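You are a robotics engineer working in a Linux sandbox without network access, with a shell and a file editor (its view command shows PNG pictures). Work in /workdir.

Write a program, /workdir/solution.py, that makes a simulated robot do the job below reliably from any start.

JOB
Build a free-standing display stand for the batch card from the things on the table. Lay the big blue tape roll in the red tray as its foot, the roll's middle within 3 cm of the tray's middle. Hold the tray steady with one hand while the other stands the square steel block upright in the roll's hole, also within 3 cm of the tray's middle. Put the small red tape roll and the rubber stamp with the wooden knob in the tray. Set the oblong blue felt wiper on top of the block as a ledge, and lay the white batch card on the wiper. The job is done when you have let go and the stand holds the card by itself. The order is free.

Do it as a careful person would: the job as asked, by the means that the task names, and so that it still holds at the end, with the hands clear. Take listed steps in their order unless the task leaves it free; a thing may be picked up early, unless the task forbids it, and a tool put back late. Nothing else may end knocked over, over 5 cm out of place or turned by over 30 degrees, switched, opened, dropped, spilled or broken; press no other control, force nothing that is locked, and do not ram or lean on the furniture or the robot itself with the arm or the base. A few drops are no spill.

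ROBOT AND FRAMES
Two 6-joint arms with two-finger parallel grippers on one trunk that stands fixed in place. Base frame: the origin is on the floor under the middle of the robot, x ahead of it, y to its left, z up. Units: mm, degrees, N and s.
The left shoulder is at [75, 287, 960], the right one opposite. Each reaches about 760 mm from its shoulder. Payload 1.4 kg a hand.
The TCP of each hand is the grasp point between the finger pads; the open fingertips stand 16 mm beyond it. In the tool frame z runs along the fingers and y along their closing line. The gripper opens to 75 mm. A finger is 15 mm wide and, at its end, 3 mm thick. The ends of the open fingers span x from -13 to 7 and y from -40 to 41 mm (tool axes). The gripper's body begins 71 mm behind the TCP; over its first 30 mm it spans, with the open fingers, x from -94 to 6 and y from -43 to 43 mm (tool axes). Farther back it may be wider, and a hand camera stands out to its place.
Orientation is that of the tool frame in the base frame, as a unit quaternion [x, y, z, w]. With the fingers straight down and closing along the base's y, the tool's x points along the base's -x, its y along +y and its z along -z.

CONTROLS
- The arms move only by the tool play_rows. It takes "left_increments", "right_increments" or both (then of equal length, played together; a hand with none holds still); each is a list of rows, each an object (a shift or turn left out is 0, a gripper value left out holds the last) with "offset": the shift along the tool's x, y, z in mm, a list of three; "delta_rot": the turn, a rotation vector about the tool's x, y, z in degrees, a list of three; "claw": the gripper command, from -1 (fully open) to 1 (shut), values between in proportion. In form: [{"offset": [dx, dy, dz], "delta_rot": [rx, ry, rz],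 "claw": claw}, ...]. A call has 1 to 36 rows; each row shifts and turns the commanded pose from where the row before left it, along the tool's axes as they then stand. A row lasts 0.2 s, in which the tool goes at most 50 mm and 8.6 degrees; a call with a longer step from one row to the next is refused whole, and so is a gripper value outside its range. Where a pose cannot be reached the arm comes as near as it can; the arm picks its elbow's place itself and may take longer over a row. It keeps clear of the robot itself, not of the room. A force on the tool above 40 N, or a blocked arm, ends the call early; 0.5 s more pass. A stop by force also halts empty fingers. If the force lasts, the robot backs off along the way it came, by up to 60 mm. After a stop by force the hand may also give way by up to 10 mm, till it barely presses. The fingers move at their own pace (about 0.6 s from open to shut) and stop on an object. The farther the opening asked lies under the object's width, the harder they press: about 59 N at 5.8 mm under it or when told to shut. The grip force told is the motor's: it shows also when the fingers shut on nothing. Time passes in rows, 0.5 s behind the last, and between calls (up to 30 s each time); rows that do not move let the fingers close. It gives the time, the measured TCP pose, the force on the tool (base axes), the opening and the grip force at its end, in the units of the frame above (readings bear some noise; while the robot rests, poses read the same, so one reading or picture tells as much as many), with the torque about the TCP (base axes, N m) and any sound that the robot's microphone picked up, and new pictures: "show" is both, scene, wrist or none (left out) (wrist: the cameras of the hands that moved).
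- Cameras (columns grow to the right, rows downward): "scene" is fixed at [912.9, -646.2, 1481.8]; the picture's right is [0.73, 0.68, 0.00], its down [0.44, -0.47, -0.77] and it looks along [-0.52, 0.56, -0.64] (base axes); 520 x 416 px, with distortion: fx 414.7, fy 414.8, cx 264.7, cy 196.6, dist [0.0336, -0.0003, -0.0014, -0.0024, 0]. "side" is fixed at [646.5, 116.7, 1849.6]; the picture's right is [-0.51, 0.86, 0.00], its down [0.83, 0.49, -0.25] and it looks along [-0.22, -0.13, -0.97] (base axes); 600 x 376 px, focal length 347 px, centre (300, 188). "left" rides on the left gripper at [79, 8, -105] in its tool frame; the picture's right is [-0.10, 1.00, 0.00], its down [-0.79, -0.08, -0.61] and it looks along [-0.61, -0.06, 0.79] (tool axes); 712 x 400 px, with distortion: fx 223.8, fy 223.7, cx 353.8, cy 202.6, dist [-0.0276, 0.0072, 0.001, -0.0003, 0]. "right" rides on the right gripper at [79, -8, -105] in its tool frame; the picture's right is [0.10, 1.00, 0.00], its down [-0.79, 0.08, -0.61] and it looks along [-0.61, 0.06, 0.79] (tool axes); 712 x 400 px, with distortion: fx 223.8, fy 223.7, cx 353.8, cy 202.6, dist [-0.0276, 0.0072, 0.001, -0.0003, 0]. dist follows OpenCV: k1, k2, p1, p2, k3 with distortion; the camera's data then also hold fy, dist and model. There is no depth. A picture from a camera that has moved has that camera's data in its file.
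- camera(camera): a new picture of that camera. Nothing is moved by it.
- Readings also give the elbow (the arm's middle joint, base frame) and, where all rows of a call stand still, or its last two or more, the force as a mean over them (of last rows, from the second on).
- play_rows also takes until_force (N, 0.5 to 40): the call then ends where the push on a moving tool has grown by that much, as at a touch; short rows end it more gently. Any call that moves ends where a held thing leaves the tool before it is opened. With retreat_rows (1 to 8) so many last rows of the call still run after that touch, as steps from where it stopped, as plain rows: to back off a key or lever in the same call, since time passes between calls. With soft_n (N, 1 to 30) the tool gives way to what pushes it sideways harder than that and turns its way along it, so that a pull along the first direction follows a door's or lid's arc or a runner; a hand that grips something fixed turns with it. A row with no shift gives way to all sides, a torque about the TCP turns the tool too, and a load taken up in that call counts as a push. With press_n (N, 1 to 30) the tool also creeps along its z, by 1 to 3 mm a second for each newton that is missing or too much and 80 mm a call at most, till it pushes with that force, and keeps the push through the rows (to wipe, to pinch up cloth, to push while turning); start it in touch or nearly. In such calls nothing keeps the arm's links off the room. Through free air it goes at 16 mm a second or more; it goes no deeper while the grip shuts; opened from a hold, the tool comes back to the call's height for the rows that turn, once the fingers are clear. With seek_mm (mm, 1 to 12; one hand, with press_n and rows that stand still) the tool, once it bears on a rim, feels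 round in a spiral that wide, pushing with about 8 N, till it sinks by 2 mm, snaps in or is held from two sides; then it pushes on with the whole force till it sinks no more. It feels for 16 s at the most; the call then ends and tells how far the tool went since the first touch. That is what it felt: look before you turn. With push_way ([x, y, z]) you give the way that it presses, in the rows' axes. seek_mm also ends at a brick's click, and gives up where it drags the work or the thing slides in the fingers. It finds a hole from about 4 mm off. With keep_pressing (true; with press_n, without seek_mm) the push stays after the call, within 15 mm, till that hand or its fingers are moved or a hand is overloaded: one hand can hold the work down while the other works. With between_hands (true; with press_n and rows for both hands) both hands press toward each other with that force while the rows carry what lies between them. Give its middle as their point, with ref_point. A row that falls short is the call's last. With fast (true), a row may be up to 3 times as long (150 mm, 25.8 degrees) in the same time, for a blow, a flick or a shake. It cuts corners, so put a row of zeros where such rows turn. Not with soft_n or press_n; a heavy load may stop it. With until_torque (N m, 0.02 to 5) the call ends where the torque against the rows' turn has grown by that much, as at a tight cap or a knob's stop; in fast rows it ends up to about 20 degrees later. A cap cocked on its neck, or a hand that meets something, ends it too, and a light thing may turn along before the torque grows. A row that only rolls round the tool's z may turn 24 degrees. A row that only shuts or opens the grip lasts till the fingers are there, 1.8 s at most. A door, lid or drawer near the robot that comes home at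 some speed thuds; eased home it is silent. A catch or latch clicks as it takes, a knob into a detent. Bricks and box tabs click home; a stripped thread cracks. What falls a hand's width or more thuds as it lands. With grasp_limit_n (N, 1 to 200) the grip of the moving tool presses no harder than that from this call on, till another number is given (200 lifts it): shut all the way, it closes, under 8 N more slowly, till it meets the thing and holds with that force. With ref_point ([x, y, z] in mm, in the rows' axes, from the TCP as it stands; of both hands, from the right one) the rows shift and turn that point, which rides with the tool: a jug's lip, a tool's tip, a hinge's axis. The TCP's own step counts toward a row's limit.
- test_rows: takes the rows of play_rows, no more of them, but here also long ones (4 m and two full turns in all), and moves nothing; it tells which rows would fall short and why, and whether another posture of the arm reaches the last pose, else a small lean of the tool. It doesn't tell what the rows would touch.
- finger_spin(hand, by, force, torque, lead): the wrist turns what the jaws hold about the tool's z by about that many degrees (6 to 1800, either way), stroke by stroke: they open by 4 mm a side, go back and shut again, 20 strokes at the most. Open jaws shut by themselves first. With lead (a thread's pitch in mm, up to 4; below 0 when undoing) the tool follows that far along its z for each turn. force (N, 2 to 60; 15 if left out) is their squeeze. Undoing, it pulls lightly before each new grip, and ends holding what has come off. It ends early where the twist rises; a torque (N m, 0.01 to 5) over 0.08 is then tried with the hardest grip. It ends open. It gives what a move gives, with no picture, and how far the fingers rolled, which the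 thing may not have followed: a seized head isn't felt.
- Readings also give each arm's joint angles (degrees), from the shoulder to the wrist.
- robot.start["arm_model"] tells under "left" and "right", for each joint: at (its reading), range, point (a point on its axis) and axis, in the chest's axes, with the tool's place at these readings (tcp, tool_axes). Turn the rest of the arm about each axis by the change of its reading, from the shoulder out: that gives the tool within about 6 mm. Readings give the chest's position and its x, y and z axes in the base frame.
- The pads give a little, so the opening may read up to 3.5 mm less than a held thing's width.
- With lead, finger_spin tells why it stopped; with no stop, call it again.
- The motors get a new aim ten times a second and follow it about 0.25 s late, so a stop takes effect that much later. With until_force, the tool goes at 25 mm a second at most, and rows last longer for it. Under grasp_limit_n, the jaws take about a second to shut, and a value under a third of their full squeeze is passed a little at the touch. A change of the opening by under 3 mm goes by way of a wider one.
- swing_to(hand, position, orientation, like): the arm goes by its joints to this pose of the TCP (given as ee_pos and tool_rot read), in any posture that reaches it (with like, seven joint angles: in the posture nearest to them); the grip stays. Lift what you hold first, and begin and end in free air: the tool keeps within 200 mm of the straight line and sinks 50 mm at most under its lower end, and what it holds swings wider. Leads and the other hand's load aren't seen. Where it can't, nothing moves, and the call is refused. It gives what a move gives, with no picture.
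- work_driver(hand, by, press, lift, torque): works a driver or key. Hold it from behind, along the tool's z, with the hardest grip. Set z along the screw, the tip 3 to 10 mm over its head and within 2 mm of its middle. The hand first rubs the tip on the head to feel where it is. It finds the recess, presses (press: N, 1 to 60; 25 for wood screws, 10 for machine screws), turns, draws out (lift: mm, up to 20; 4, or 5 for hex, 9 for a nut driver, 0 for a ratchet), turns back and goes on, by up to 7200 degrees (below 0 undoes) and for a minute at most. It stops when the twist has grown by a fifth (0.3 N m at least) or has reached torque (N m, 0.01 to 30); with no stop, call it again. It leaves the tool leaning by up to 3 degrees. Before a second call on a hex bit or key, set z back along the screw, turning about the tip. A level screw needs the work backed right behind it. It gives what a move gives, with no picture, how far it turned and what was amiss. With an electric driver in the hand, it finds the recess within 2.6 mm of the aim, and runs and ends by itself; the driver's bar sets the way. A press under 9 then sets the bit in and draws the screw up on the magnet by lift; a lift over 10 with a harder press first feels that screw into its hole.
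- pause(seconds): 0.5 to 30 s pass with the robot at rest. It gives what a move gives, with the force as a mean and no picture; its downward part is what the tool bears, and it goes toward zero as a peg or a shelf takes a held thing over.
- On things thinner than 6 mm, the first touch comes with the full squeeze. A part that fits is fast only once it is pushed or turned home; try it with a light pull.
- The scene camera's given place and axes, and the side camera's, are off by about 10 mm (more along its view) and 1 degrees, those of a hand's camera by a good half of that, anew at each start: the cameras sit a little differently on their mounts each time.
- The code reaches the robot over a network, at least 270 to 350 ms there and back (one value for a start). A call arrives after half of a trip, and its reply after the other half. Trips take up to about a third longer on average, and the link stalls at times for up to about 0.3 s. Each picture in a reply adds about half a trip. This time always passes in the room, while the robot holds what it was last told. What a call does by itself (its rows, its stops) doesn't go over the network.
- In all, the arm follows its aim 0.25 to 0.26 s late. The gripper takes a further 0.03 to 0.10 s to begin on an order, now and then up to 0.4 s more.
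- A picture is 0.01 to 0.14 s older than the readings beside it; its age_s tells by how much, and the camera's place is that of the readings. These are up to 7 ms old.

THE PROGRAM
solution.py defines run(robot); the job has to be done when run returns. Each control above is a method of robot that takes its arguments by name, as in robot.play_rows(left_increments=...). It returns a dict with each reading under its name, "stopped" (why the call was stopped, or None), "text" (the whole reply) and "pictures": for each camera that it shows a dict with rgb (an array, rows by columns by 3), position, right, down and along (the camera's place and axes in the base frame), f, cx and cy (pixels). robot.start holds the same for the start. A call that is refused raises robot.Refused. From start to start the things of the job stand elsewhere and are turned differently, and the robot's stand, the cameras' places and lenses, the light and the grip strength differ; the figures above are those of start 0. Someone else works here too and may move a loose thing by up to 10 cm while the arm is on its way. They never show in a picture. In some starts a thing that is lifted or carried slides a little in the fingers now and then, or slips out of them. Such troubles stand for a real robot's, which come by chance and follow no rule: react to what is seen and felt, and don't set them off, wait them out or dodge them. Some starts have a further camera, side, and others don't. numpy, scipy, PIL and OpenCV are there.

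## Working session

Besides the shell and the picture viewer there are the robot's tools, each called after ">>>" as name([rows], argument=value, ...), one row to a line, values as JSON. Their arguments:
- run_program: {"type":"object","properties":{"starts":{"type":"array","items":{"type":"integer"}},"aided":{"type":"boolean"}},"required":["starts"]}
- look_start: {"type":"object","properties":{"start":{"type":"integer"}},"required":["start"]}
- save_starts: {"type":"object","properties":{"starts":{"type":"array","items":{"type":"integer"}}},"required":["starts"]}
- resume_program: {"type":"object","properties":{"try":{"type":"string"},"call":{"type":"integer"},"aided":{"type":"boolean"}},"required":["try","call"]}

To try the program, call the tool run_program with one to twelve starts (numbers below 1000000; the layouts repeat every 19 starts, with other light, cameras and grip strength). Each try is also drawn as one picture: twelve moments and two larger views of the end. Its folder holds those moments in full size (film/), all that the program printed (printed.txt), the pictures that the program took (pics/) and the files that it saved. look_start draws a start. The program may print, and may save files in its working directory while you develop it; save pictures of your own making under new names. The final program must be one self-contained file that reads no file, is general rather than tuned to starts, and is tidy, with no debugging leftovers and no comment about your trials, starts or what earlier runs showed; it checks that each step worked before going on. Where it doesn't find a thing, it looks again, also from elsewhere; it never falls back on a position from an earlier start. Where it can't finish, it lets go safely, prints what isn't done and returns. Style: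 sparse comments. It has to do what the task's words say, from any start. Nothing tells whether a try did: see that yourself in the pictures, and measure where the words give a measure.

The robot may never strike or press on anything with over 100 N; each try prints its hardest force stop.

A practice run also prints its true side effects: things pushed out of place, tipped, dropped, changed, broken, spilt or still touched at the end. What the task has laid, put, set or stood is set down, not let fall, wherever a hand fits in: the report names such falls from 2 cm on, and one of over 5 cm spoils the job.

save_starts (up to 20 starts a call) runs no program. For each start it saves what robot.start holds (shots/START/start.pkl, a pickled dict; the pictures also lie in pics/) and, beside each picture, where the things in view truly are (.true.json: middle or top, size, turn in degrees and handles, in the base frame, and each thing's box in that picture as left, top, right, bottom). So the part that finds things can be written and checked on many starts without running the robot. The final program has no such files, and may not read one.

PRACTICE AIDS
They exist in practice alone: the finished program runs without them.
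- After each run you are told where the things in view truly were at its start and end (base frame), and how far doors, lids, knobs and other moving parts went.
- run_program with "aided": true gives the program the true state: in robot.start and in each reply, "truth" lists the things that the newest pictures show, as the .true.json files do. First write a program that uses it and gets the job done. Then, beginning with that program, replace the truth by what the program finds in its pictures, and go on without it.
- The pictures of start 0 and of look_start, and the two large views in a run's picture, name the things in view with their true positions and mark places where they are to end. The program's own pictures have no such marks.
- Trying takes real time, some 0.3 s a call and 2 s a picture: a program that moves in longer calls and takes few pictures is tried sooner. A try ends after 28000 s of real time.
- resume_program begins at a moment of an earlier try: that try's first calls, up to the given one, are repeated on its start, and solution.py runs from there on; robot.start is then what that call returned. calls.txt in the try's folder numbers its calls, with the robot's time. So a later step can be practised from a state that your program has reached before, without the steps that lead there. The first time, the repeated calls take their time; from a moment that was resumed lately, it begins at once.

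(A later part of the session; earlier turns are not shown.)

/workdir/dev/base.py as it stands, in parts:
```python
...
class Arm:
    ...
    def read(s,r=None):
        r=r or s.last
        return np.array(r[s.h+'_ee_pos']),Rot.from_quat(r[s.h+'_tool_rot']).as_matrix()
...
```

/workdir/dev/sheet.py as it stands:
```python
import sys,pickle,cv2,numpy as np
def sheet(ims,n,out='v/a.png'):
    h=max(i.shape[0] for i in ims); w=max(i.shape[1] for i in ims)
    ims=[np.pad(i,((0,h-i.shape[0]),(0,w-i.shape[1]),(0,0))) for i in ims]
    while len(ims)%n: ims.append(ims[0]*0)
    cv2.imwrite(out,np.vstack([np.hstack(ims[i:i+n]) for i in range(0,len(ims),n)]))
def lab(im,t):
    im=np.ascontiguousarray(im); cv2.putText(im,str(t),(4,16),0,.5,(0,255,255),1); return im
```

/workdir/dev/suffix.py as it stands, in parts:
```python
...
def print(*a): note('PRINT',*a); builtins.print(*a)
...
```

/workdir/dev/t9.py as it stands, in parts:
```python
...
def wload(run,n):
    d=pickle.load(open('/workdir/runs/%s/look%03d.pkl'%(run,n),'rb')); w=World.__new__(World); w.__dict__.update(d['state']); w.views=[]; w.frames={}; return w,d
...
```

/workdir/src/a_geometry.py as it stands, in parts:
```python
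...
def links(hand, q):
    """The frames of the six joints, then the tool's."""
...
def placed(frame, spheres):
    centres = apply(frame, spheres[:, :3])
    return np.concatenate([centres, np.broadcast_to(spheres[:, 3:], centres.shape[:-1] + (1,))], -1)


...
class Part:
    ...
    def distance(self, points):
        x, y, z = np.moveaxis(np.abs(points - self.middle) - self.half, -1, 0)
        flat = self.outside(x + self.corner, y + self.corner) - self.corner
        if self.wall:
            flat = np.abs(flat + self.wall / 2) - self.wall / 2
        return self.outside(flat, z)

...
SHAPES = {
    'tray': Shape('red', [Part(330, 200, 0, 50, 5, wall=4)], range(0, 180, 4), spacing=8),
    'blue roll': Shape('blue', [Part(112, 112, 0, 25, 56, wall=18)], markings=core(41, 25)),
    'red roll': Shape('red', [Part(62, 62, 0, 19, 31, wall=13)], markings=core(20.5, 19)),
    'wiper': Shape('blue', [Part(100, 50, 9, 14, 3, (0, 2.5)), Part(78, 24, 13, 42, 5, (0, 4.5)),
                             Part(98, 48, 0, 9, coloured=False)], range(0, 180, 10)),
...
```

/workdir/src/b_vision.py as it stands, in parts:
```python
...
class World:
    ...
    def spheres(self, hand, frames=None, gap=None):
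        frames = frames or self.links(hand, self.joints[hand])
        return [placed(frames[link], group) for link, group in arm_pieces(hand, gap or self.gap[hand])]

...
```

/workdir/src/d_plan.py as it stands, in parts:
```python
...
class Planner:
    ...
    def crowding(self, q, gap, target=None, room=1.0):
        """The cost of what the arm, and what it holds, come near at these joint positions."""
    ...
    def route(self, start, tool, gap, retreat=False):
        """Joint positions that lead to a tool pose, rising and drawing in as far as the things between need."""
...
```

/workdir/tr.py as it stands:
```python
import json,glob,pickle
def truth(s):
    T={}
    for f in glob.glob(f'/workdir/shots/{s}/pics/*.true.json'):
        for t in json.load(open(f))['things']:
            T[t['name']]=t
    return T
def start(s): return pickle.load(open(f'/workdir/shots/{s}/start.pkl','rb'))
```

```bash
cd /workdir && cat src/c_arm.py src/d_plan.py
```

```text
# Moving an arm.

OPEN = 75.0
HEAVY = 5.0
FRICTION = np.array([0.18, 0, 0.34, 0.3, 0.3, 0.28])


class Trouble(Exception):
    """A step did not go as planned."""


class Arm:
    """Steers one arm by its joints, leading them by their friction and by their sag under a load."""

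    def __init__(self, robot, world, hand):
        self.robot, self.world, self.hand = robot, world, hand
        self.command, self.command_known = read_pose(robot.start, hand), True
        self.posture = list(robot.start[hand + '_joint angles'])
        self.held = self.around = self.partner = None
        self.settle()

    def settle(self):
        self.aim, self.heading, self.bias = self.world.joints[self.hand], np.zeros(6), np.zeros(6)

    def tool(self):
        return self.world.links(self.hand, self.aim)[6]

    def slipped(self):
        return self.held and self.world.gap[self.hand] < HANDLING[self.held].width[0] / 2

    def check(self, reply):
        self.world.sense(reply)
        self.posture = list(reply[self.hand + '_joint angles'])
        if reply['stopped'] or 'out of reach' in reply['text']:
            for arm in (self, self.partner):
                arm.command, arm.command_known = read_pose(reply, arm.hand), False
                arm.settle()
            raise Trouble(reply['stopped'] or f'the {self.hand} hand has fallen short')
        if self.slipped():
            self.settle()
            raise Trouble(f'the {self.held} has left the fingers')

    def play(self, rows, **options):
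        for first in range(0, len(rows), 36):
            self.check(self.robot.play_rows(**{self.hand + '_increments': rows[first:first + 36]}, **options))

    def glide(self, commands, gap=None):
        rows = []
        for command in commands:
            offset, rotation = step_between(self.command, command)
            count = int(max(norm(offset) / 48, norm(rotation) / 8.4)) + 1
            for _ in range(count):
                rows.append({'offset': (offset / count).tolist(), 'delta_rot': (rotation / count).tolist()})
                self.command = self.command @ pose(np.r_[rotation, offset] / count)
        if gap:
            rows[0]['claw'] = 1 - 2 * gap / OPEN
        self.play(rows + [{}] * (4 if gap else 1))

    def swing(self, command):
        try:
            reply = self.robot.swing_to(hand=self.hand, position=command[:3, 3].tolist(), like=self.posture,
                                        orientation=Rotation.from_matrix(command[:3, :3]).as_quat().tolist())
        except self.robot.Refused:
            return self.glide([command])
        self.command, self.command_known = command, True
        self.check(reply)

    def command_for(self, q, load):
        give = sag(self.hand, q)
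        friction = FRICTION + np.abs(give) * [0, 2.2 + 0.1 * load, 0.05 * load, 0, 0, 0]
        q = q + self.heading * friction + self.bias - load * give
        return links(self.hand, np.clip(q, JOINT_LOW - [0, 0, 5, 0, 0, 0], JOINT_HIGH))[6]

    def follow(self, path, load=None, gap=None, touching=False):
        before = self.world.load[self.hand]
        load = before if load is None else load
        commands = []
        for k, q in enumerate(path):
            travel = q - self.aim
            self.heading = np.clip(self.heading + travel / 0.12, -1, 1)
            memory = 60 if load > HEAVY else 8
            self.bias *= 1 - 1 / (len(path) - k) if load < before else np.exp(-np.abs(travel) / memory)
            commands.append(self.command_for(q, before + (load - before) * (k + 1) / len(path)))
            self.aim = q
        self.world.load[self.hand] = load
        if max(before, load) > HEAVY:
            # Rows count an arm that hangs far under its command as blocked; short swings do not.
            for command in commands[::-3][::-1]:
                self.swing(command)
        else:
            self.glide(commands, gap)
            if not self.command_known:
                self.swing(commands[-1])
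        if not touching:
            self.bias += 0.65 * (self.aim - self.world.joints[self.hand])
            self.aim = self.world.joints[self.hand]

    def through(self, corners, speed=35, **options):
        """Goes smoothly through joint positions, at so many mm a row."""
        corners = np.vstack([self.aim, corners])
        tools = links(self.hand, corners)[6]
        distance, angle = apart(tools[:-1], tools[1:])
        marks = np.r_[0, np.cumsum(np.maximum(distance, 6 * angle) + 1e-6)]
        count = int(1.5 * marks[-1] / speed) + 3
        eased = marks[-1] * (1 - np.cos(np.linspace(0, np.pi, count + 1)[1:])) / 2
        self.follow(np.array([np.interp(eased, marks, joint) for joint in corners.T]).T, **options)

    def move(self, tool, speed=15, **options):
        """Goes straight to a true pose of the tool."""
        offset, rotation = step_between(self.tool(), tool)
        corners = self.world.joints_for(self.hand, self.tool() @ pose(np.linspace(0, np.r_[rotation, offset], 6)[1:]))
        self.through(np.clip(corners, JOINT_LOW, JOINT_HIGH), speed, **options)

    def bear(self, load):
        count = int(abs(load - self.world.load[self.hand])) + 1
        self.follow([self.aim] * count, load=load, touching=True)

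    def lift(self):
        self.bear(HANDLING[self.held].weight)
        self.move(shift(z=35) @ self.tool(), 10)

    def lower(self, tool):
        self.move(shift(z=-1) @ tool, 5, touching=True)
        self.bear(0.0)

    def set_gap(self, gap, force=200):
        self.held = None
        self.play([{'claw': 1 - 2 * gap / OPEN}, {}, {}], grasp_limit_n=force)


# Choosing grips, places and ways.

class Handling:
    def __init__(self, support, level, width, opening, weight, force=200):
        self.support, self.level, self.width = support, level, width
        self.opening, self.weight, self.force = opening, weight, force


HANDLING = {
    'blue roll': Handling('tray', TRAY_FLOOR, (12, 24), 48, 1.3),
    'block': Handling('blue roll', 0, (36, 43), OPEN, 11.2),
    'red roll': Handling('tray', TRAY_FLOOR, (57, 65), OPEN, 0.4, 30),
    'stamp': Handling('tray', TRAY_FLOOR, (26, 35), OPEN, 0.5, 30),
    'wiper': Handling('block', 91, (19, 28), 60, 0.6),
    'card': Handling('wiper', 42, (0.6, 9), 27, 0.1, 15),
    'tray': Handling(None, 0, (0.6, 9), 36, 0, 30),
}
STEPS = ('blue roll', 'block', 'red roll', 'stamp', 'wiper', 'card')
TILTS = np.r_[-10, 0, 10, 20:50:5, 48, 51, 55:80:5]
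IMPOSSIBLE = 100


def pinch(x, y, z, yaw, tilt, bite):
    """Fingers closing level on a point, which lies `bite` beyond the TCP."""
    return shift(x, y, z) @ turn(z=yaw) @ turn(y=180 - tilt) @ shift(z=-bite)


def grips(name):
    """Tool poses in the thing's frame before and after shutting, and their cost."""
    if name == 'card':
        side, slant, dip, roll = grid([-1, 1], np.arange(-50, 51, 10), [15, 19, 24], [-90, 90])
        corner = turn(z=180 + 31 * side) @ shift(66 - np.abs(slant) / 8, 0, 0.8) @ turn(z=180 + slant)
        return (shift(z=2) @ corner @ turn(y=90 + dip) @ turn(z=roll), corner @ turn(y=90) @ turn(z=roll),
                (slant / 50)**2 + (dip - 15) / 10)
    side, bite, lower, tilt = grid(
        [-47, 47] if name == 'blue roll' else [0],
        {'blue roll': [3], 'red roll': [8], 'stamp': [2], 'wiper': [4], 'block': [0, 8]}[name],
        [0, 13, 26] if name == 'block' else [0],
        np.r_[-90:-10:10, TILTS] if name in ('block', 'stamp') else TILTS)
    height = {'blue roll': 19.5, 'red roll': np.interp(tilt, [30, 55], [14.5, 20]), 'stamp': 62, 'wiper': 32,
              'block': np.interp(tilt, [55, 75], [70, 76])}[name]
    tools = pinch(0, side, height - lower, 0, tilt, bite)
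    return tools, tools, ((tilt - 20) / 40)**2 + 2 * (bite > bite.min()) + lower / 3


def symmetries(name):
    turns = turn(z=np.arange(0, 360, {'wiper': 180, 'card': 180, 'block': 90}.get(name, 10)))
    if name in ('block', 'blue roll', 'red roll'):
        return np.vstack([turns, shift(z=SHAPES[name].height) @ turn(x=180) @ turns])
    return turns


def backed(tool, distance, name):
    """The tool drawn back from a grip: along the fingers, and upward unless they lie around the card."""
    result = tool.copy()
    result[..., :3, 3] += distance * unit([0, 0, name != 'card'] - tool[..., :3, 2])
    return result


def penalty(share):
    """The cost of having only this share of the wanted margin."""
    return 4 * np.clip(1 - share, 0, 5)**2 + 30 * np.clip(0.3 - share, 0, 2) + IMPOSSIBLE * (share < -0.1)


class Planner:
    def __init__(self, world, hand, other_joints=()):
        self.world, self.hand = world, hand
        self.held = [name for name in world.solids() if world.parent[name] == hand]
        other = OTHER[hand]
        self.other = np.vstack([group[::1 + len(group) // 10] for q in list(other_joints) or [world.joints[other]]
                                for group in world.spheres(other, world.links(other, q))])

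    def strain(self, tools):
        q = self.world.joints_for(self.hand, tools)
        margin = np.minimum(q - JOINT_LOW, JOINT_HIGH - q) / [25, 20, 33, 10, 20, 15]
        return (([14, 3, 14, 3, 3, 3] * np.maximum(1 - margin, 0)**2 + IMPOSSIBLE * (margin < 0)).sum(-1)
                + (q / 90)**2 @ [1, 0, 0, 0, 0.5, 0.3])

    def crowding(self, q, gap, target=None, room=1.0):
        """The cost of what the arm, and what it holds, come near at these joint positions."""
        world, frames = self.world, self.world.links(self.hand, q)
        groups = world.spheres(self.hand, frames, gap)
        fingers, body = np.concatenate(groups[:2], -2), np.concatenate(groups[2:], -2)
        names = set(world.solids()) - set(self.held)
        checks = [(fingers, names - {target}, 10, 7), (body, names, 18, 0)]
        checks += [(placed(shift(z=12 * (room == 1)) @ frames[6] @ world.value[name], SHAPES[name].spheres), names, 10, 0)
                   for name in self.held]
        cost = 0
        for spheres, obstacles, margin, allowance in checks:
            centres, radii = spheres[..., :3], spheres[..., 3]
            cost += penalty((world.distance(centres, obstacles) - radii).min(-1) / (margin * room))
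            cost += penalty((centres[..., 2] - radii - TABLE + allowance).min(-1) / (margin * room))
            few = spheres[..., ::3 if spheres is not body else 1, :]
            gaps = (cdist(few[..., :3].reshape(-1, 3), self.other[:, :3]) - self.other[:, 3]).min(1)
            cost += penalty((gaps.reshape(few.shape[:-1]) - few[..., 3] - 24).min(-1) / 40)
        return cost

    def access(self, tools, name):
        world, opening = self.world, HANDLING[name].opening
        between = apply(tools, np.linspace([0, -opening / 2, 12], [0, opening / 2, 12], 16))
        pinches_more = world.distance(between, set(world.solids()) - {name, 'tub'}).min(-1) < 2
        return IMPOSSIBLE * pinches_more + sum(
            weight * self.crowding(world.joints_for(self.hand, backed(tools, distance, name)), opening, name)
            for distance, weight in ((0, 1), (25, 0.6), (60, 0.4)))

    def reach(self, tools, name):
        return (self.strain(tools) + np.minimum(self.strain(shift(z=40) @ tools), 12)
                + self.strain(backed(tools, 50, name)) / 2)

    def best(self, tools, cost, name):
        """The number and the cost of the best of these tool poses."""
        bound = cost + self.reach(tools, name)
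        order = np.argsort(bound)[:6000]
        choice, least = order[0], IMPOSSIBLE
        for batch in np.array_split(order, len(order) // 300 + 1):
            if bound[batch[0]] < least:
                total = bound[batch] + self.access(tools[batch], name)
                if total.min() < least:
                    choice, least = batch[total.argmin()], total.min()
        return choice, least

    def places(self, name, support):
        """Where the thing may go, in its support's frame (with none: aside on the bench), and each place's cost."""
        world, others = self.world, set(self.world.solids()) - {name}
        spots, cost, rests = np.zeros((1, 3)), np.zeros(1), [np.eye(4)]
        if support is None:
            spots = np.stack(grid(world.frame('tray')[0, 3] + [-30, 10, 50], np.arange(-450, 451, 30), [TABLE]), 1)
            spots = spots[~world.in_tray(spots)]
            cost = penalty((world.distance(spots + [0, 0, 25], others) - 55) / 40)
            cost += norm(spots - world.frame(name)[:3, 3], axis=1) / 300
            if name == 'block':
                rests.extend(SHAPES[name].resting(90, 0) @ turn(z=[-90, 90]))
        elif name == 'blue roll':
            spots = np.stack(grid([-6, 0, 6], [-6, 0, 6], [0]), 1)
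            cost = norm(spots, axis=1) / 5
        elif support == 'tray':
            spots = np.stack(grid(np.arange(-120, 121, 12), np.arange(-52, 53, 13), [0]), 1)
            room = world.distance(apply(world.frame('tray'), spots + [0, 0, 15]), others) - 34
            keep = np.argsort(-room)[:50]
            spots, cost = spots[keep], penalty(room[keep] / 14)
        spots = spots + [0, 0, HANDLING[name].level if support else 0]
        spot, yaw, rest = grid(range(len(spots)), range(0, 360, 10 if len(spots) > 9 else 5), range(len(rests)))
        return shift(*spots[spot].T) @ turn(z=yaw) @ np.array(rests)[rest], cost[spot] + 10 * (rest > 0)

    def transfer(self, name, support):
        """The best grip for taking the thing and setting it down: cost, tool before and after shutting, at the end."""
        before, after, cost = grips(name)
        takes = symmetries(name) @ before[:, None]
        tools = self.world.frame(name) @ takes
        cost = cost[:, None] + self.reach(tools, name)
        within = cost < IMPOSSIBLE
        if within.any():
            cost[within] += self.access(tools[within], name)
        places, place_cost = self.places(name, support)
        easiest = np.argsort(cost.min(1))[:48]
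        ends = (self.world.frame(support) @ places @ after[easiest, None]).reshape(-1, 4, 4)
        choice, least = self.best(ends, (cost.min(1)[easiest, None] + place_cost).ravel(), name)
        grip = easiest[choice // len(places)]
        return least, takes[grip, cost[grip].argmin()], after[grip], ends[choice]

    def place(self, name, support):
        places, cost = self.places(name, support)
        choice, least = self.best(self.world.frame(support) @ places @ inv(self.world.value[name]), cost, name)
        if least >= IMPOSSIBLE:
            raise Trouble(f'there is no way to set the {name} down')
        return places[choice]

    def tray_grip(self):
        spots = [(x, 98 * s, 0) for s in (-1, 1) for x in range(-120, 121, 30)]
        spots += [(163 * s, y, 90) for s in (-1, 1) for y in range(-60, 61, 30)]
        spot, flip, tilt = grid(np.arange(len(spots)), [0, 180], TILTS)
        x, y, yaw = np.array(spots)[spot].T
        tools = pinch(x, y, 38, yaw + flip, tilt, 4)
        choice, least = self.best(self.world.frame('tray') @ tools, ((tilt - 20) / 40)**2, 'tray')
        return least, tools[choice]

    def lookout(self, name):
        yaw, tilt, distance = grid(np.arange(-90, 91, 10), [45, 55, 65], [120, 150])
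        tools = pinch(*self.world.frame(name)[:3, 3] + [0, 0, 40], yaw, tilt, distance) @ shift(-26)
        choice, least = self.best(tools, np.abs(tilt - 55) / 10 + distance / 60, name)
        return least, tools[choice]

    def route(self, start, tool, gap, retreat=False):
        """Joint positions that lead to a tool pose, rising and drawing in as far as the things between need."""
        end = np.clip(self.world.joints_for(self.hand, tool), JOINT_LOW, JOINT_HIGH)
        rises = [a * np.array([0, -1, 0, 1, 0, 0]) + b * np.array([0, -0.8, 1, -0.2, 0, 0])
                 for a, b in zip((0, 2.5, 5, 8, 12, 18, 26, 0, 5, 10, 16), (0, 0, 0, 0, 0, 0, 0, 12, 12, 15, 30))]
        routes = np.clip([[start, start + a, end + b, end] for a in rises for b in rises], JOINT_LOW, JOINT_HIGH - 2)
        paths = np.concatenate([np.linspace(routes[:, k], routes[:, k + 1], count, axis=1)
                                for k, count in enumerate((4, 20, 4))], 1)
        points = links(self.hand, paths)[6][..., :3, 3]
        lengths = norm(np.diff(points, axis=1), axis=2)
        crowding = self.crowding(paths, gap, room=2.5)
        if self.held:
            crowding += (points[..., 2] - TABLE) / 100
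        cost = (lengths * (1 + crowding[:, 1:] + crowding[:, :-1])).sum(1) + 100 * crowding.max(1)
        best = cost.argmin()
        if crowding[best].max() >= IMPOSSIBLE > crowding[best, 0] and not retreat:
            raise Trouble(f'the {self.hand} hand has no free way')
        return np.vstack([routes[best, 1:3], end])
```

```bash
cd /workdir && cat src/e_job.py; cat build.sh; cat dev/reg.py; cat dev/t9.py; cat dev/sub.py
```

```text
# The job.

PARK = (260, 400, 1010, 0, 10)
SURVEY = ((400, 170, 1000, -15, 10), (460, 330, 985, 0, 12), (400, 470, 990, 5, 10))
DETOUR = 20
MOST_ATTEMPTS = 10


def station(hand, x, y, z, yaw, tilt):
    return pinch(x, y * SIDE[hand], z, yaw * SIDE[hand], tilt, 0)


class Job:
    def __init__(self, robot):
        self.robot = robot
        self.world = World(robot.start)
        self.arms = {hand: Arm(robot, self.world, hand) for hand in SIDE}
        for hand, arm in self.arms.items():
            arm.partner = self.arms[OTHER[hand]]
        self.fixed = [camera for camera in robot.start['pictures'] if camera not in SIDE]
        self.origin, self.dropped, self.surveys, self.searches = {}, set(), 0, 0

    def look(self, *cameras):
        self.world.look({camera: self.robot.camera(camera=camera)['pictures'][camera] for camera in cameras})
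        return self.world.views

    def sees(self, name):
        return any(seen == name for seen, _ in self.world.seen)

    def confirm(self, name, *cameras):
        self.look(*cameras)
        if name and not self.sees(name):
            missed = self.world.missed
            self.look(*(camera for camera in (*self.fixed, *SIDE) if camera not in cameras))
            if not self.sees(name) and name in missed | self.world.missed:
                raise Trouble(f'the {name} is not seen where it was')

    def travel(self, hand, tool, gap=None, retreat=False):
        arm = self.arms[hand]
        arm.through(Planner(self.world, hand).route(arm.aim, tool, gap, retreat), 22 if arm.held else 40, gap=gap)

    def park(self, hand):
        if apart(self.world.frame(hand), station(hand, *PARK))[0] > 60:
            self.travel(hand, station(hand, *PARK), retreat=True)

    def survey(self):
        """Looks over the bench, from other places each time, and finds what is not where it was."""
        world, views = self.world, []
        sidestep = 45 * np.array([np.sin(-2 * self.surveys), np.sin(-self.surveys), 0, 0, 0])
        self.surveys += 1
        for hand in SIDE:
            for spot in SURVEY:
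                self.travel(hand, station(hand, *spot + sidestep), OPEN)
                views += self.look(hand)
            self.park(hand)
        views += self.look(*self.fixed)
        covered = {HANDLING[name].support for name in ('wiper', 'card') if self.in_place(name) and self.sees(name)}
        for name in THINGS:
            if name not in covered:
                world.find(name, views)
        if 'card' in world.value and 'card' not in world.fallen and not self.in_place('card'):
            world.lay('tub', world.frame('card') @ shift(z=-SHAPES['tub'].height), 0)

    def close_in(self, hand, name, target, across, upward, watchers=()):
        """Moves and looks until the tool is at target(), which goes with the named thing."""
        for _ in range(5):
            aimed = target()
            self.arms[hand].move(aimed)
            self.confirm(name, hand, *watchers)
            miss = norm((self.world.frame(hand) - target())[:3, 3] / [across, across, upward])
            if miss < 1 and apart(self.world.frame(hand), target())[1] < across:
                return
            if apart(aimed, target())[0] > 15:
                raise Trouble(f'the {name} has moved')
        if miss > 2:
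            raise Trouble(f'the {hand} hand does not get to its place')

    def grasp(self, hand, name, grip):
        world, arm, handling = self.world, self.arms[hand], HANDLING[name]
        planned = world.frame(name) @ grip
        self.travel(hand, backed(planned, 70, name), handling.opening)
        self.confirm(name, hand)
        distance, angle = apart(planned, world.frame(name) @ grip)
        if distance > 20 or angle > 10:
            raise Trouble(f'the {name} has moved')
        arm.around = name
        for distance, tolerance in ((32, 4), (0, 2.5)):
            self.close_in(hand, name, lambda: backed(world.frame(name) @ grip, distance, name), tolerance, tolerance)
        arm.set_gap(0, handling.force)
        if not handling.width[0] < world.gap[hand] < handling.width[1]:
            raise Trouble(f'the fingers missed the {name}')
        arm.held = name

    def let_go(self, hand):
        arm = self.arms[hand]
        arm.set_gap(HANDLING[arm.around].opening)
        arm.move(backed(arm.tool(), 65, arm.around), 12)
        arm.around = None

    def pick(self, hand, name, before, after):
        world, arm = self.world, self.arms[hand]
        self.grasp(hand, name, before)
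        world.put(name, inv(after), 3 * IN_HAND, hand)
        self.origin[name] = world.frame(name)
        arm.lift()
        self.look(hand)

    def set_down(self, hand, name, support):
        world, arm = self.world, self.arms[hand]
        place = Planner(world, hand).place(name, support)
        watchers = [OTHER[hand]] if name == 'card' else []

        def above(height):
            return shift(z=height) @ world.frame(support) @ place @ inv(world.value[name])

        self.travel(hand, above(48))
        self.confirm(support, hand, *watchers)
        for height, across, upward in ((36, 4, 10), (8, 2.8, 7)):
            self.close_in(hand, support, lambda: above(height), across, upward, watchers)
        arm.lower(above(0))
        if (world.frame(hand) - above(0))[2, 3] > 12:
            raise Trouble(f'the {name} does not go down to its place')
        world.lay(name, world.frame(support) @ place, 3)
        self.dropped.discard(name)
        self.let_go(hand)
        self.confirm(name, *self.fixed, hand, *watchers)

    def put_back(self, hand):
        arm, name = self.arms[hand], self.arms[hand].held
        tool = self.origin[name] @ inv(self.world.value[name])
        arm.lift()
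        self.travel(hand, shift(z=40) @ tool, retreat=True)
        arm.move(shift(z=10) @ tool)
        arm.lower(tool)
        self.world.forget(name)
        self.let_go(hand)

    def plan(self, name, support):
        """The cheapest way: cost, hand, its grip before and after shutting, and the other hand's part."""
        world, plans = self.world, []
        parked = {hand: joints_for(hand, station(hand, *PARK)) for hand in SIDE}
        for hand in SIDE:
            cost, before, after, end = Planner(world, hand, [parked[OTHER[hand]]]).transfer(name, support)
            busy = world.joints_for(hand, np.array([world.frame(name) @ before, end, shift(z=60) @ end]))
            helper, extra, part = Planner(world, OTHER[hand], [parked[hand], *busy]), 0, None
            if support == 'blue roll':
                extra, part = helper.tray_grip()
            if support == 'wiper':
                extra, part = helper.lookout(support)
            plans.append((cost + extra, hand, before, after, part))
        return min(plans, key=lambda plan: plan[0])

    def transfer(self, name, support):
        cost, hand, before, after, part = self.plan(name, support)
        if cost >= IMPOSSIBLE:
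            print(f'There is no way to take the {name}.')
            return False
        other = OTHER[hand]
        self.park(other)
        if support == 'blue roll':
            self.park(hand)
            self.grasp(other, 'tray', part)
            self.world.loosen('tray', 2 * ON_TABLE)
        if support == 'wiper':
            self.park(hand)
            self.travel(other, part, OPEN)
            self.confirm(support, other)
        self.pick(hand, name, before, after)
        self.set_down(hand, name, support)
        if support == 'blue roll':
            self.let_go(other)
        return True

    def lies_on(self, upper, name):
        world = self.world
        if upper in self.dropped and upper in world.value:
            return world.distance(apply(world.frame(upper), SHAPES[upper].spheres[:, :3]), [name]).min() < 12
        return HANDLING[upper].support == name and self.in_place(upper)

    def uncover(self, name):
        return all(self.uncover(upper) and self.transfer(upper, None)
                   for upper in STEPS[STEPS.index(name) + 1:] if self.lies_on(upper, name))

    def bring(self, name):
        support = HANDLING[name].support
        if self.uncover(name):
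            cost = self.plan(name, support)[0]
            if cost > DETOUR and cost > DETOUR + self.plan(name, None)[0]:
                self.transfer(name, None)
            self.transfer(name, support)

    def free(self, hand):
        arm = self.arms[hand]
        if arm.around and arm.held in (None, 'tray'):
            self.let_go(hand)
        elif arm.slipped():
            self.world.forget(arm.held)
            self.dropped.add(arm.held)
            arm.held, arm.around, self.world.load[hand] = None, None, 0.0
        elif arm.held:
            self.put_back(hand)
        self.park(hand)

    def free_hands(self):
        first, second = sorted(SIDE, key=lambda hand: {None: 0, 'tray': 2}.get(self.arms[hand].around, 1))
        with contextlib.suppress(Trouble):
            self.free(first)
        self.free(second)
        self.free(first)

    def in_place(self, name):
        world, handling = self.world, HANDLING[name]
        if name in self.dropped or not {name, handling.support, 'tray'} <= world.value.keys() or world.parent[name]:
            return False
        frame = inv(world.frame(handling.support)) @ world.frame(name)
        if frame[2, 2] < 0.99 or abs(frame[2, 3] - handling.level) > 8:
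            return False
        if name in ('red roll', 'stamp'):
            return world.in_tray(world.frame(name)[:3, 3]).all()
        return norm(frame[:2, 3]) < 17

    def unfinished(self):
        return [name for name in STEPS if not self.in_place(name)]

    def build(self):
        self.survey()
        missing = [name for name in THINGS if name not in self.world.value]
        self.searches = self.searches + 1 if missing else 0
        if missing and (self.searches < 3 or 'tray' in missing):
            raise Trouble('not found: ' + ', '.join(missing))
        for name in STEPS:
            unfinished = self.unfinished()
            if name in unfinished and name not in missing and HANDLING[name].support not in unfinished:
                self.bring(name)
        self.free_hands()
        self.look(*self.fixed, *SIDE)
        if self.unfinished() or not self.sees('card'):
            raise Trouble('not in place: ' + ', '.join(self.unfinished() or ['card']))

    def run(self):
        world = self.world
        world.look(self.robot.start['pictures'])
        for name in THINGS[:5]:
            world.find(name, [view for view in world.views if view.camera in self.fixed])
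        for attempt in range(MOST_ATTEMPTS + 3):
            try:
                if attempt:
                    self.free_hands()
                if attempt >= MOST_ATTEMPTS:
                    break
                self.build()
                print('The stand holds the card.')
                return
            except (Trouble, self.robot.Refused) as trouble:
                print('Trouble:', trouble)
        print('Not done:', ', '.join(self.unfinished() or ['card']))


def run(robot):
    Job(robot).run()
#!/bin/bash
cd /workdir
if [ "$1" = final ]; then cat src/*.py > solution.py; else cat src/*.py dev/dbg.py dev/suffix.py > solution.py; fi
if [ "$1" = drop ]; then cat dev/drop.py >> solution.py; echo "_SEED=${2:-0}" >> solution.py; [ -n "$3" ] && echo "_DROPS=$3" >> solution.py; fi
python -c "import solution"
# reg.py GLOB... : replay the start and first survey of runs, print find votes (best true / best false / known)
exec(open('/workdir/dev/load.py').read())
import os
_j=World.judge; V=[]
def j(w,*a):
    r=_j(w,*a); V.append(r); return r
World.judge=j
def work(d):
    s=int(d.split('start')[1]); L=[pickle.load(open(d+'/look%03d.pkl'%n,'rb')) for n in range(1,9)]
    P=[{c:dict(p,rgb=cv2.imdecode(p['rgb'],1)) for c,p in l['pics'].items()} for l in L]
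    w=World.__new__(World); w.__dict__.update(World(tr.start(0)).__dict__); w.__dict__.update(L[0]['state']); w.frames={}
    T={NAMES[t['name']]:t for t in tr.truth(s if s<38 else s%19).values() if t['name'] in NAMES}; o=[]
    def find(m,views):
        V.clear(); k=m in w.value; w.find(m,views)
        if k: return '%s k%.1f'%(m[:3],V[0][0])+('!' if len(V)>1 else '')
        ok=[norm(f[:2,3]-T[m]['centre'][:2])<45 if m in T else v==max(x[0] for x in V) for v,f in V]
        a=max([v for (v,f),g in zip(V,ok) if g],default=-9); b=max([v for (v,f),g in zip(V,ok) if not g],default=-9)
        return '%s %.1f/%.1f'%(m[:3],a,b)+(' ***' if a<.2 or b>a-.2 else '')
    w.look(P[0])
    for m in THINGS[:5]: o.append(find(m,[v for v in w.views if v.camera not in SIDE]))
    views=[]; o.append('|')
    for l,p in zip(L[1:],P[1:]):
        w.gap=l['state']['gap']
        for h in SIDE: w.track(h,links(h,l['state']['joints'][h])[6])
        w.look(p); views+=w.views
    for m in THINGS: o.append(find(m,views))
    return '%2d '%s+' '.join(o)
if __name__=='__main__':
    import multiprocessing as mp; cv2.setNumThreads(1)
    for r in mp.Pool(2).imap(work,sorted(d for g in sys.argv[1:] for d in glob.glob('/workdir/runs/'+g))): print(r,flush=True)
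exec(open('/workdir/dev/load.py').read())
def wload(run,n):
    d=pickle.load(open('/workdir/runs/%s/look%03d.pkl'%(run,n),'rb')); w=World.__new__(World); w.__dict__.update(d['state']); w.views=[]; w.frames={}; return w,d
if __name__=='__main__':
    w,d=wload('013_start11',28); print(fmt(errs(w,d['truth'].values()))); print(w.frame('machine')[:3,3],w.frame('block')[:3,3],w.value['left offsets'],w.value['left base'][:3,3])
    P=Planner(w,'left',[joints_for('right',station('right',*PARK))]); R=[]
    for op in (75,60):
      HANDLING['block'].opening=op
      for z in (70,80):
        for bite in (0,7):
            yaw,tilt=grid([0,90,180,270],np.arange(0,80,5)); T=w.frame('block')@pinch(0,0,z,yaw,tilt,bite)
            r=P.reach(T,'block'); a=P.access(T,'block')
            for y in (0,90,180,270):
                i=np.argmin(r+a+1e4*(yaw!=y))
                if r[i]+a[i]<200: print(op,z,bite,y,tilt[i],'r%.1f a%.1f'%(r[i],a[i]),w.joints_for('left',T[i]).round())
def sub(f,a,b):
    f='/workdir/src/'+{'a':'a_geometry','b':'b_vision','c':'c_arm','d':'d_plan','e':'e_job'}[f]+'.py' if len(f)==1 else f
    s=open(f).read(); assert s.count(a)==1,(f,a,s.count(a)); open(f,'w').write(s.replace(a,b))
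def cut(f,a,b,new):
    f='/workdir/src/'+{'a':'a_geometry','b':'b_vision','c':'c_arm','d':'d_plan','e':'e_job'}[f]+'.py' if len(f)==1 else f
    s=open(f).read(); assert s.count(a)==1,(a,s.count(a)); i=s.index(a); j=s.index(b,i) if b else len(s); open(f,'w').write(s[:i]+new+s[j:])
```

```bash
cd /workdir && ls runs/017_start90 | head -20; ls runs/017_start90 | wc -l; tail -40 runs/017_start90/calls.txt | cut -c1-220; tail -30 runs/017_start90/printed.txt | cut -c1-260; cat dev/suffix.py; cat dev/load.py
```

```text
L001_left.jpg
L001_right.jpg
L001_scene.jpg
L001_side.jpg
L002_left.jpg
L003_left.jpg
L004_left.jpg
L005_right.jpg
L006_right.jpg
L007_right.jpg
L008_scene.jpg
L008_side.jpg
L009_right.jpg
L010_right.jpg
L011_right.jpg
L012_right.jpg
L013_right.jpg
L014_right.jpg
L015_right.jpg
L016_right.jpg
179
183 349.6 s play_rows
184 349.9 s camera
185 350.4 s camera
186 350.9 s camera
187 357.9 s play_rows
188 363.9 s play_rows
189 364.2 s camera
190 370.6 s play_rows
191 370.9 s camera
192 373.8 s play_rows
193 374.2 s camera
194 376.8 s play_rows
195 377.2 s camera
196 380.7 s play_rows
197 381.9 s play_rows
198 384.6 s play_rows
199 385.1 s camera
200 394.0 s play_rows
201 394.4 s camera
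202 394.9 s camera
203 399.1 s play_rows
204 399.4 s camera
205 400.0 s camera
206 402.7 s play_rows
207 403.1 s camera
208 403.7 s camera
209 406.2 s play_rows
210 407.4 s play_rows
211 410.0 s play_rows
212 413.2 s play_rows
213 413.6 s camera
214 414.1 s camera
215 414.7 s camera
216 415.4 s camera
217 422.4 s play_rows
218 427.9 s play_rows
219 428.2 s camera
220 428.7 s camera
221 429.2 s camera
222 429.8 s camera
The stand holds the card.


# ---- development logging
import pickle, time, copy, traceback, builtins, os
_T={}; _REC=[]; _N=[0]
MOST_ATTEMPTS=5
def note(*a):
    with open('log.txt','a') as f: builtins.print(*a,file=f)
def print(*a): note('PRINT',*a); builtins.print(*a)
class _Rob:
    def __init__(s,r): s.r=r; s.start=r.start; s.Refused=r.Refused; s.n=0; s.tr(r.start)
    def tr(s,r):
        if r.get('truth'): _T.update({t['name']:t for t in r['truth'] if t['name'] in NAMES})
    def __getattr__(s,k):
        def f(**kw):
            s.n+=1
            if k!='camera': _T.clear()
            try: r=getattr(s.r,k)(**kw)
            except s.Refused as e: note('REFUSED',k,e); raise
            if k=='camera': s.tr(r)
            hs=[h for h in SIDE if h+'_increments' in kw or kw.get('hand')==h]
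            odd=[l for l in r['text'].split('\n') if not l.startswith(('time','left_','right_','chest','left joints allow','right joints allow','stops so far','stopped in'))]
            for h in hs:
                a=_J.arms[h]; q=read_joints(r,h)
                note('#%d t%.1f %s %s'%(s.n,r['time'],h,len(kw[h+'_increments']) if k=='play_rows' else 'swing'),'pos',np.array(r[h+'_ee_pos']).round().astype(int),'q',q.round().astype(int),'lag',(a.aim-q).round(1),'mm',links(h,q)[6][:3,3]-links(h,a.aim)[6][:3,3],'F',np.array(r[h+'_force']).round().astype(int),'gap',r[h+'_finger_gap'],r[h+'_grip_force'])
                _REC.append(dict(n=s.n,h=h,q=q,aim=a.aim.copy(),cmd=joints_for(h,a.command),head=a.heading.copy(),load=_J.world.load[h],held=a.held,bias=a.bias.copy(),k=k,t=r['time']))
            if (odd and k!='camera') or r.get('stopped'): note('  ODD #%d'%s.n,k,r.get('stopped'),odd)
            return r
        return f
_obs=World.observe; _look=World.look; _find=World.find; _judge=World.judge; _Q=[]; _V=[]
def _o(w,v,m):
    f=_obs(w,v,m)
    if f: _Q.append('%s:%s %.2f/%d/%d%s'%(v.camera[:2],m[:5],f.quality,f.length.sum(),f.surprise,'' if (m,v.camera) in w.seen else '!'))
    return f
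def _l(w,pics):
    _Q.clear(); _N[0]+=1
    st={k:copy.deepcopy(v) for k,v in w.__dict__.items() if k not in('views',)}
    pickle.dump(dict(state=st,pics={c:dict(p,rgb=cv2.imencode('.png',p['rgb'])[1]) for c,p in pics.items()},truth=dict(_T)),open('look%03d.pkl'%_N[0],'wb'))
    _look(w,pics); note('  L%d'%_N[0],' '.join(_Q))
    if _T: note('     err',fmt(errs(w,_T.values())))
    for v in w.views: cv2.imwrite('L%03d_%s.jpg'%(_N[0],v.camera),overlay(w,v))
def _j(w,*a):
    r=_judge(w,*a); _V.append(r); return r
def _f(w,m,*a,**k):
    t=time.process_time(); _V.clear(); known=m in w.value; r=_find(w,m,*a,**k)
    note('FIND',m,'was %.2f'%_V[0][0] if known else 'new',[(round(float(s),2),f[:3,3].round().astype(int).tolist(),round(np.degrees(np.arccos(min(f[2,2],1))))) for s,f in sorted(_V[known:],key=lambda r:-r[0])[:4]],'%.1fs'%(time.process_time()-t)); return r
World.observe=_o; World.look=_l; World.find=_f; World.judge=_j
def _wrap(cls,k,show=None):
    g=getattr(cls,k)
    def f(s,*a,**kw):
        t=time.process_time()
        if not show: note('>>',k,[x for x in a if isinstance(x,(str,int,float))])
        r=g(s,*a,**kw)
        if show: note('  ..',k,show(s,a,r),'%.1fs'%(time.process_time()-t))
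        return r
    setattr(cls,k,f)
for _k in [k for k,v in vars(Job).items() if callable(v) and k not in('__init__','look','travel','sees','rests','close_in','in_place','holds','unfinished','confirm','park','plan','uncover','bring','lies_on')]: _wrap(Job,_k)
_wrap(Job,'close_in',lambda s,a,r:np.r_[step_between(a[2](),s.world.frame(a[0]))])
_wrap(Planner,'best',lambda s,a,r:(s.hand,a[2],round(float(r[1]),1),'tilt %.0f'%np.degrees(np.arccos(-a[0][r[0]][2,2])),s.world.joints_for(s.hand,a[0][r[0]]).round().astype(int).tolist()))
def run(robot):
    global _J
    _J=Job(_Rob(robot))
    try: _J.run()
    except Exception: note(traceback.format_exc()); raise
    finally:
        pickle.dump(_REC,open('rec.pkl','wb')); note('END cpu',time.process_time())
        for h in SIDE: note(h,'offsets',_J.world.value[h+' offsets'],'give',_J.world.value[h+' give'].round(2).tolist())
import sys,glob,pickle,time
sys.path.insert(0,'/workdir'); sys.path.insert(0,'/workdir/dev')
for _f in sorted(glob.glob('/workdir/src/*.py'))+['/workdir/dev/dbg.py']: exec(compile(open(_f).read(),_f,'exec'))
from sheet import sheet,lab
import tr
```

```bash
cd /workdir && tail -52 runs/017_start90/log.txt | cut -c1-230; ls runs/017_start90 | grep -v '^L0\|^look'
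```

```text
  .. best ('right', 'wiper', 2.2, 'tilt 55', [24, 31, 75, 20, 14, -9]) 0.0s
  .. best ('right', 'card', 2.7, 'tilt 90', [17, 53, 106, -70, 23, 90]) 0.1s
  .. best ('left', 'wiper', 2.2, 'tilt 55', [-16, 33, 70, 27, -28, 20]) 0.0s
>> transfer ['card', 'wiper']
  .. best ('left', 'card', 2.5, 'tilt 90', [-12, 53, 107, -70, -28, -91]) 0.1s
  .. best ('right', 'wiper', 2.2, 'tilt 55', [24, 31, 75, 20, 14, -9]) 0.0s
  .. best ('right', 'card', 2.7, 'tilt 90', [17, 53, 106, -70, 23, 90]) 0.1s
  .. best ('left', 'wiper', 2.2, 'tilt 55', [-16, 33, 70, 27, -28, 20]) 0.1s
#187 t357.9 right 23 pos [ 263 -392 1006] q [-24 -10 107  74   5 -23] lag [-0.   0.1 -0.3  0.1 -0.2  0. ] mm [-0.4  0.8 -1.1] F [3 0 1] gap 60.3 0.0
#188 t363.9 right 24 pos [ 573  -37 1003] q [24 31 75 20 14 -9] lag [ 0.  -0.4  0.2 -0.2 -0.   0. ] mm [ 0.4 -0.2 -3.3] F [-5 -3 -2] gap 74.7 0.1
  L63 ri:right 0.91/576/0 ri:tray 0.74/308/0 ri:wiper 0.70/274/0 ri:stamp 0.45/196/0! ri:card 0.98/247/2
>> pick ['left', 'card']
>> grasp ['left', 'card']
#190 t370.6 left 24 pos [436 403 832] q [ 39  47 103  25 -71  -6] lag [ 0.   0.   0.4 -0.1 -0.3  0. ] mm [1.7 1.6 0.5] F [0 0 1] gap 27.3 0.1
  L64 le:tray 0.76/156/2 le:wiper 0.64/170/1 le:stamp 0.89/71/1 le:card 0.97/319/6 le:block 0.59/101/3
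#192 t373.8 left 8 pos [456 368 825] q [ 34  46 110   4 -70 -23] lag [ 0.1 -0.1 -0.2  0.1  0.2  0. ] mm [-1.2 -1.8 -0.7] F [ 0  2 -2] gap 27.3 0.1
  L65 le:tray 0.85/193/0 le:wiper 0.64/182/0 le:stamp 0.73/71/1 le:card 0.98/357/3 le:block 0.63/108/1
  .. close_in [ 0.8  1.5 -0.7  0.3  0.1 -0.4] 0.2s
#194 t376.8 left 7 pos [476 344 816] q [ 29  48 111 -10 -68 -34] lag [-0.1 -0.1 -0.3  1.   0.4  0.9] mm [-0.5 -0.4  0.1] F [0 1 2] gap 27.3 0.1
  L66 le:tray 0.89/200/0 le:wiper 0.64/182/0 le:stamp 0.67/74/1 le:card 0.86/384/1 le:block 0.61/112/1
  .. close_in [ 0.2 -0.6 -0.3  0.5 -0.  -0.3] 0.3s
#196 t380.7 left 3 pos [477 343 822] q [ 29  48 111 -11 -71 -35] lag [0.  0.  0.4 0.6 2.2 0.4] mm [ 0.5 -1.3  6.9] F [0 0 3] gap 4.2 14.5
#197 t381.9 left 2 pos [477 343 823] q [ 29  48 111 -11 -71 -35] lag [0.  0.  0.4 0.6 2.3 0.4] mm [ 0.4 -1.4  7.2] F [0 0 2] gap 4.4 13.9
#198 t384.6 left 9 pos [477 343 850] q [ 29  42 112  -4 -69 -34] lag [ 0.2 -0.3  0.3 -0.3  0.2  0.1] mm [ 0.4 -1.2 -0.3] F [ 2  1 -2] gap 1.7 17.6
  L67 le:tray 0.92/236/0 le:wiper 0.79/162/9 le:stamp 0.70/86/0 le:card 0.21/288/0! le:block 0.60/119/2
>> set_down ['left', 'card', 'wiper']
  .. best ('left', 'card', 0.9, 'tilt 90', [-18, 51, 107, -69, -14, -91]) 0.0s
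#200 t394.0 left 36 pos [602  40 965] q [-18  43 108 -61 -14 -91] lag [-0.2  0.1  0.  -0.7  0.3 -0.2] mm [ 0.4  1.6 -1.6] F [-4  2  1] gap 1.7 17.1
  L68 le:tray 0.21/281/1! le:blue  0.93/680/0 le:wiper 0.85/368/6 le:stamp 0.39/447/0! le:card 0.00/289/0! le:block 0.70/238/1 ri:right 0.89/576/0 ri:tray 0.83/292/0 ri:wiper 0.66/259/0 ri:stamp 0.48/189/0! ri:card 0.99/273/4
#203 t399.1 left 13 pos [608  51 953] q [-12  50  98 -57 -36 -90] lag [ 0.1 -0.1  0.   0.2 -0.2 -0.1] mm [ 0.4 -0.4 -0.4] F [-4  1  1] gap 1.7 17.8
  L69 le:tray 0.48/295/1! le:blue  0.90/763/2 le:wiper 0.82/364/1 le:stamp 0.47/427/1! le:card 0.00/281/0! le:block 0.87/263/0 ri:right 0.89/576/0 ri:tray 0.85/293/0 ri:wiper 0.62/256/0 ri:stamp 0.47/188/0! ri:card 0.99/293/0
  .. close_in [ 3.1  0.6  2.1  0.2 -0.2  0.2] 0.6s
#206 t402.7 left 6 pos [609  54 923] q [-11  55  97 -60 -36 -90] lag [-0.  -0.2  0.2 -0.3 -0.  -0.2] mm [ 0.5 -0.  -2.5] F [-5  1  2] gap 1.7 17.0
  L70 le:tray 0.57/273/0 le:blue  0.95/715/0 le:wiper 0.78/342/0 le:stamp 0.50/492/1! le:card 0.00/280/0! le:block 0.89/245/0 ri:right 0.90/576/0 ri:tray 0.87/293/0 ri:wiper 0.77/155/0 ri:stamp 0.66/184/14 ri:card 1.00/312/0
  .. close_in [-0.7  2.4  0.6 -0.3  0.3 -0.1] 0.5s
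#209 t406.2 left 5 pos [609  54 919] q [-11  56  97 -62 -36 -90] lag [ 0.   0.2  0.1  0.  -0.2  0.1] mm [0.9 0.  2.7] F [-1  0  2] gap 1.7 17.5
#210 t407.4 left 2 pos [609  54 918] q [-11  56  97 -62 -36 -90] lag [ 0.  -0.1  0.3  0.4 -0.1  0.2] mm [ 1.  -0.2  2.3] F [-3  1  2] gap 1.7 17.3
>> let_go ['left']
#211 t410.0 left 3 pos [609  53 919] q [-11  56  97 -63 -36 -90] lag [ 0.1  0.   0.3  0.5 -0.2  0.2] mm [ 0.9 -1.   3.6] F [0 0 0] gap 26.9 0.1
#212 t413.2 left 12 pos [562 101 917] q [ -6  49 113 -71 -42 -90] lag [ 0.1  0.1 -0.2  0.1  0.2 -0.1] mm [-1.3 -0.9  0.2] F [-1  0  0] gap 26.9 0.1
  L71 sc:tray 0.95/401/2 sc:blue  0.94/190/0 sc:red r 0.73/50/0 sc:stamp 0.74/120/0 sc:machi 1.00/34/0 sc:card 0.96/182/0 sc:block 0.60/35/0 si:tray 0.97/276/0 si:blue  0.56/38/0 si:red r 0.96/43/0 si:stamp 0.74/52/0 si:machi 0.89
>> free_hands []
>> free ['left']
#217 t422.4 left 25 pos [ 268  405 1008] q [ 26  -8 105  74  -5  24] lag [-0.   0.  -0.1  0.1 -0.  -0.1] mm [ 0.1  0.4 -0.2] F [ 1 -1 -1] gap 26.9 0.1
>> free ['right']
#218 t427.9 right 21 pos [ 264 -393 1006] q [-24 -10 107  74   5 -23] lag [ 0.1  0.  -0.2  0.1  0.2 -0.1] mm [-0.4 -0.7 -0.5] F [3 1 1] gap 74.7 0.1
>> free ['left']
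  L72 sc:tray 0.96/398/0 sc:blue  0.95/190/0 sc:red r 0.75/50/0 sc:stamp 0.73/116/0 sc:machi 1.00/34/0 sc:card 0.96/182/1 sc:block 0.61/35/0 si:tray 0.98/353/0 si:blue  0.60/38/0 si:red r 0.98/43/0 si:stamp 0.81/50/0 si:machi 0.89
PRINT The stand holds the card.
END cpu 50.810618545
left offsets [ 0.1  0.9 -0.5 -0.   0.5  0.9] give [0.0, 0.1, -0.07, 0.07, 0.02, 0.01]
right offsets [ 0.2  0.7  0.6 -0.4 -1.2  0.1] give [0.0, 0.04, 0.03, -0.01, 0.01, 0.0]
calls.txt
film
film.png
log.txt
pics
printed.txt
rec.pkl
solution.py
```

```bash
cd /workdir && cat > dev/t14.py <<'E'
__name__='x'
exec(open('/workdir/dev/t9.py').read())
run,n,hand=sys.argv[1],int(sys.argv[2]),sys.argv[3]
w0,_=wload(run,n-1); w,_=wload(run,n)
q0=w0.joints[hand]; q1=w.joints[hand]
P=Planner(w,hand); r=P.route(q0,w.links(hand,q1)[6],None)
print(np.vstack([q0,r]).round())
c=np.vstack([q0,r]); path=np.vstack([np.linspace(c[k],c[k+1],m) for k,m in enumerate((3,24,3))])
for q in path:
    fr=w.links(hand,q); g=w.spheres(hand,fr); o=[]
    S={'fing':np.vstack(g[:2]),'body':g[2],'cam':g[3],'wrist':np.vstack(g[4:6]),'arm':np.vstack(g[6:])}
    for h in P.held: S['held']=placed(fr[6]@w.value[h],SHAPES[h].spheres)
    for k,s in S.items():
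        o.append(k+' '+'/'.join('%d'%((w.distance(s[:,:3],[m])-s[:,3]).min()) for m in ('wiper','stamp')))
    print(fr[6][:3,3].round(),*o,'crowd %.1f'%P.crowding(q[None],None,room=2.5)[0])
E
python dev/t14.py 017_start90 68 left
```

```text
[[ 29.  42. 112.  -4. -68. -34.]
 [ 29.  16. 112.  22. -68. -34.]
 [-18.  43. 108. -61. -14. -90.]
 [-18.  43. 108. -61. -14. -90.]]
[471. 339. 849.] fing 344/238 body 417/315 cam 434/338 wrist 443/341 arm 488/390 held 238/122 crowd 6.3
[463. 334. 926.] fing 345/247 body 428/334 cam 440/353 wrist 450/354 arm 505/415 held 228/125 crowd 0.0
[439. 322. 998.] fing 362/276 body 450/360 cam 459/386 wrist 468/380 arm 531/452 held 239/158 crowd 0.0
[439. 322. 998.] fing 362/276 body 450/360 cam 459/386 wrist 468/380 arm 531/452 held 239/158 crowd 0.0
[450. 315. 990.] fing 348/261 body 435/347 cam 445/370 wrist 454/366 arm 518/438 held 226/142 crowd 0.0
[462. 307. 983.] fing 334/246 body 420/333 cam 429/355 wrist 440/352 arm 505/425 held 212/126 crowd 0.0
[473. 299. 975.] fing 319/231 body 405/318 cam 414/338 wrist 426/338 arm 492/411 held 198/110 crowd 0.0
[484. 290. 969.] fing 304/216 body 389/303 cam 398/322 wrist 411/323 arm 478/398 held 185/94 crowd 0.0
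[496. 281. 963.] fing 289/201 body 374/288 cam 381/305 wrist 396/309 arm 464/384 held 170/79 crowd 0.0
[507. 271. 958.] fing 274/185 body 358/273 cam 364/289 wrist 381/294 arm 450/370 held 156/64 crowd 0.0
[518. 260. 953.] fing 259/170 body 342/257 cam 347/272 wrist 366/279 arm 436/357 held 141/51 crowd 0.0
[528. 249. 949.] fing 243/155 body 326/242 cam 330/255 wrist 350/265 arm 422/343 held 126/39 crowd 0.0
[538. 238. 946.] fing 227/140 body 311/226 cam 312/239 wrist 335/250 arm 409/329 held 111/30 crowd 0.0
[548. 225. 943.] fing 212/126 body 295/211 cam 295/223 wrist 319/235 arm 395/316 held 96/27 crowd 0.0
[557. 213. 941.] fing 196/112 body 280/195 cam 277/207 wrist 304/220 arm 381/302 held 80/26 crowd 0.0
[566. 199. 940.] fing 180/100 body 265/179 cam 260/192 wrist 289/206 arm 367/289 held 64/26 crowd 0.0
[573. 185. 939.] fing 165/89 body 250/164 cam 243/179 wrist 274/191 arm 354/276 held 49/32 crowd 0.0
[580. 171. 939.] fing 150/79 body 235/148 cam 226/166 wrist 259/177 arm 340/264 held 34/41 crowd 0.0
[587. 157. 940.] fing 135/73 body 221/134 cam 209/156 wrist 245/164 arm 327/252 held 20/52 crowd 0.1
[592. 142. 941.] fing 121/71 body 206/120 cam 194/147 wrist 231/151 arm 314/240 held 13/58 crowd 0.8
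[596. 126. 943.] fing 108/73 body 191/108 cam 179/141 wrist 217/139 arm 301/229 held 3/67 crowd 7.6
[599. 111. 946.] fing 97/76 body 176/97 cam 166/137 wrist 203/127 arm 289/219 held -2/74 crowd 116.9
[601.  96. 949.] fing 85/79 body 162/89 cam 154/133 wrist 190/117 arm 277/209 held 5/82 crowd 4.5
[602.  80. 952.] fing 74/81 body 148/83 cam 145/131 wrist 178/108 arm 265/201 held 15/89 crowd 0.5
[602.  65. 956.] fing 65/81 body 135/78 cam 138/130 wrist 166/101 arm 255/193 held 26/93 crowd 0.0
[600.  50. 961.] fing 58/81 body 123/75 cam 133/132 wrist 155/96 arm 245/187 held 37/100 crowd 0.9
[597.  35. 966.] fing 55/82 body 111/71 cam 132/136 wrist 144/92 arm 236/182 held 46/108 crowd 6.5
[597.  35. 966.] fing 55/82 body 111/71 cam 132/136 wrist 144/92 arm 236/182 held 46/108 crowd 6.5
[597.  35. 966.] fing 55/82 body 111/71 cam 132/136 wrist 144/92 arm 236/182 held 46/108 crowd 6.5
[597.  35. 966.] fing 55/82 body 111/71 cam 132/136 wrist 144/92 arm 236/182 held 46/108 crowd 6.5
```

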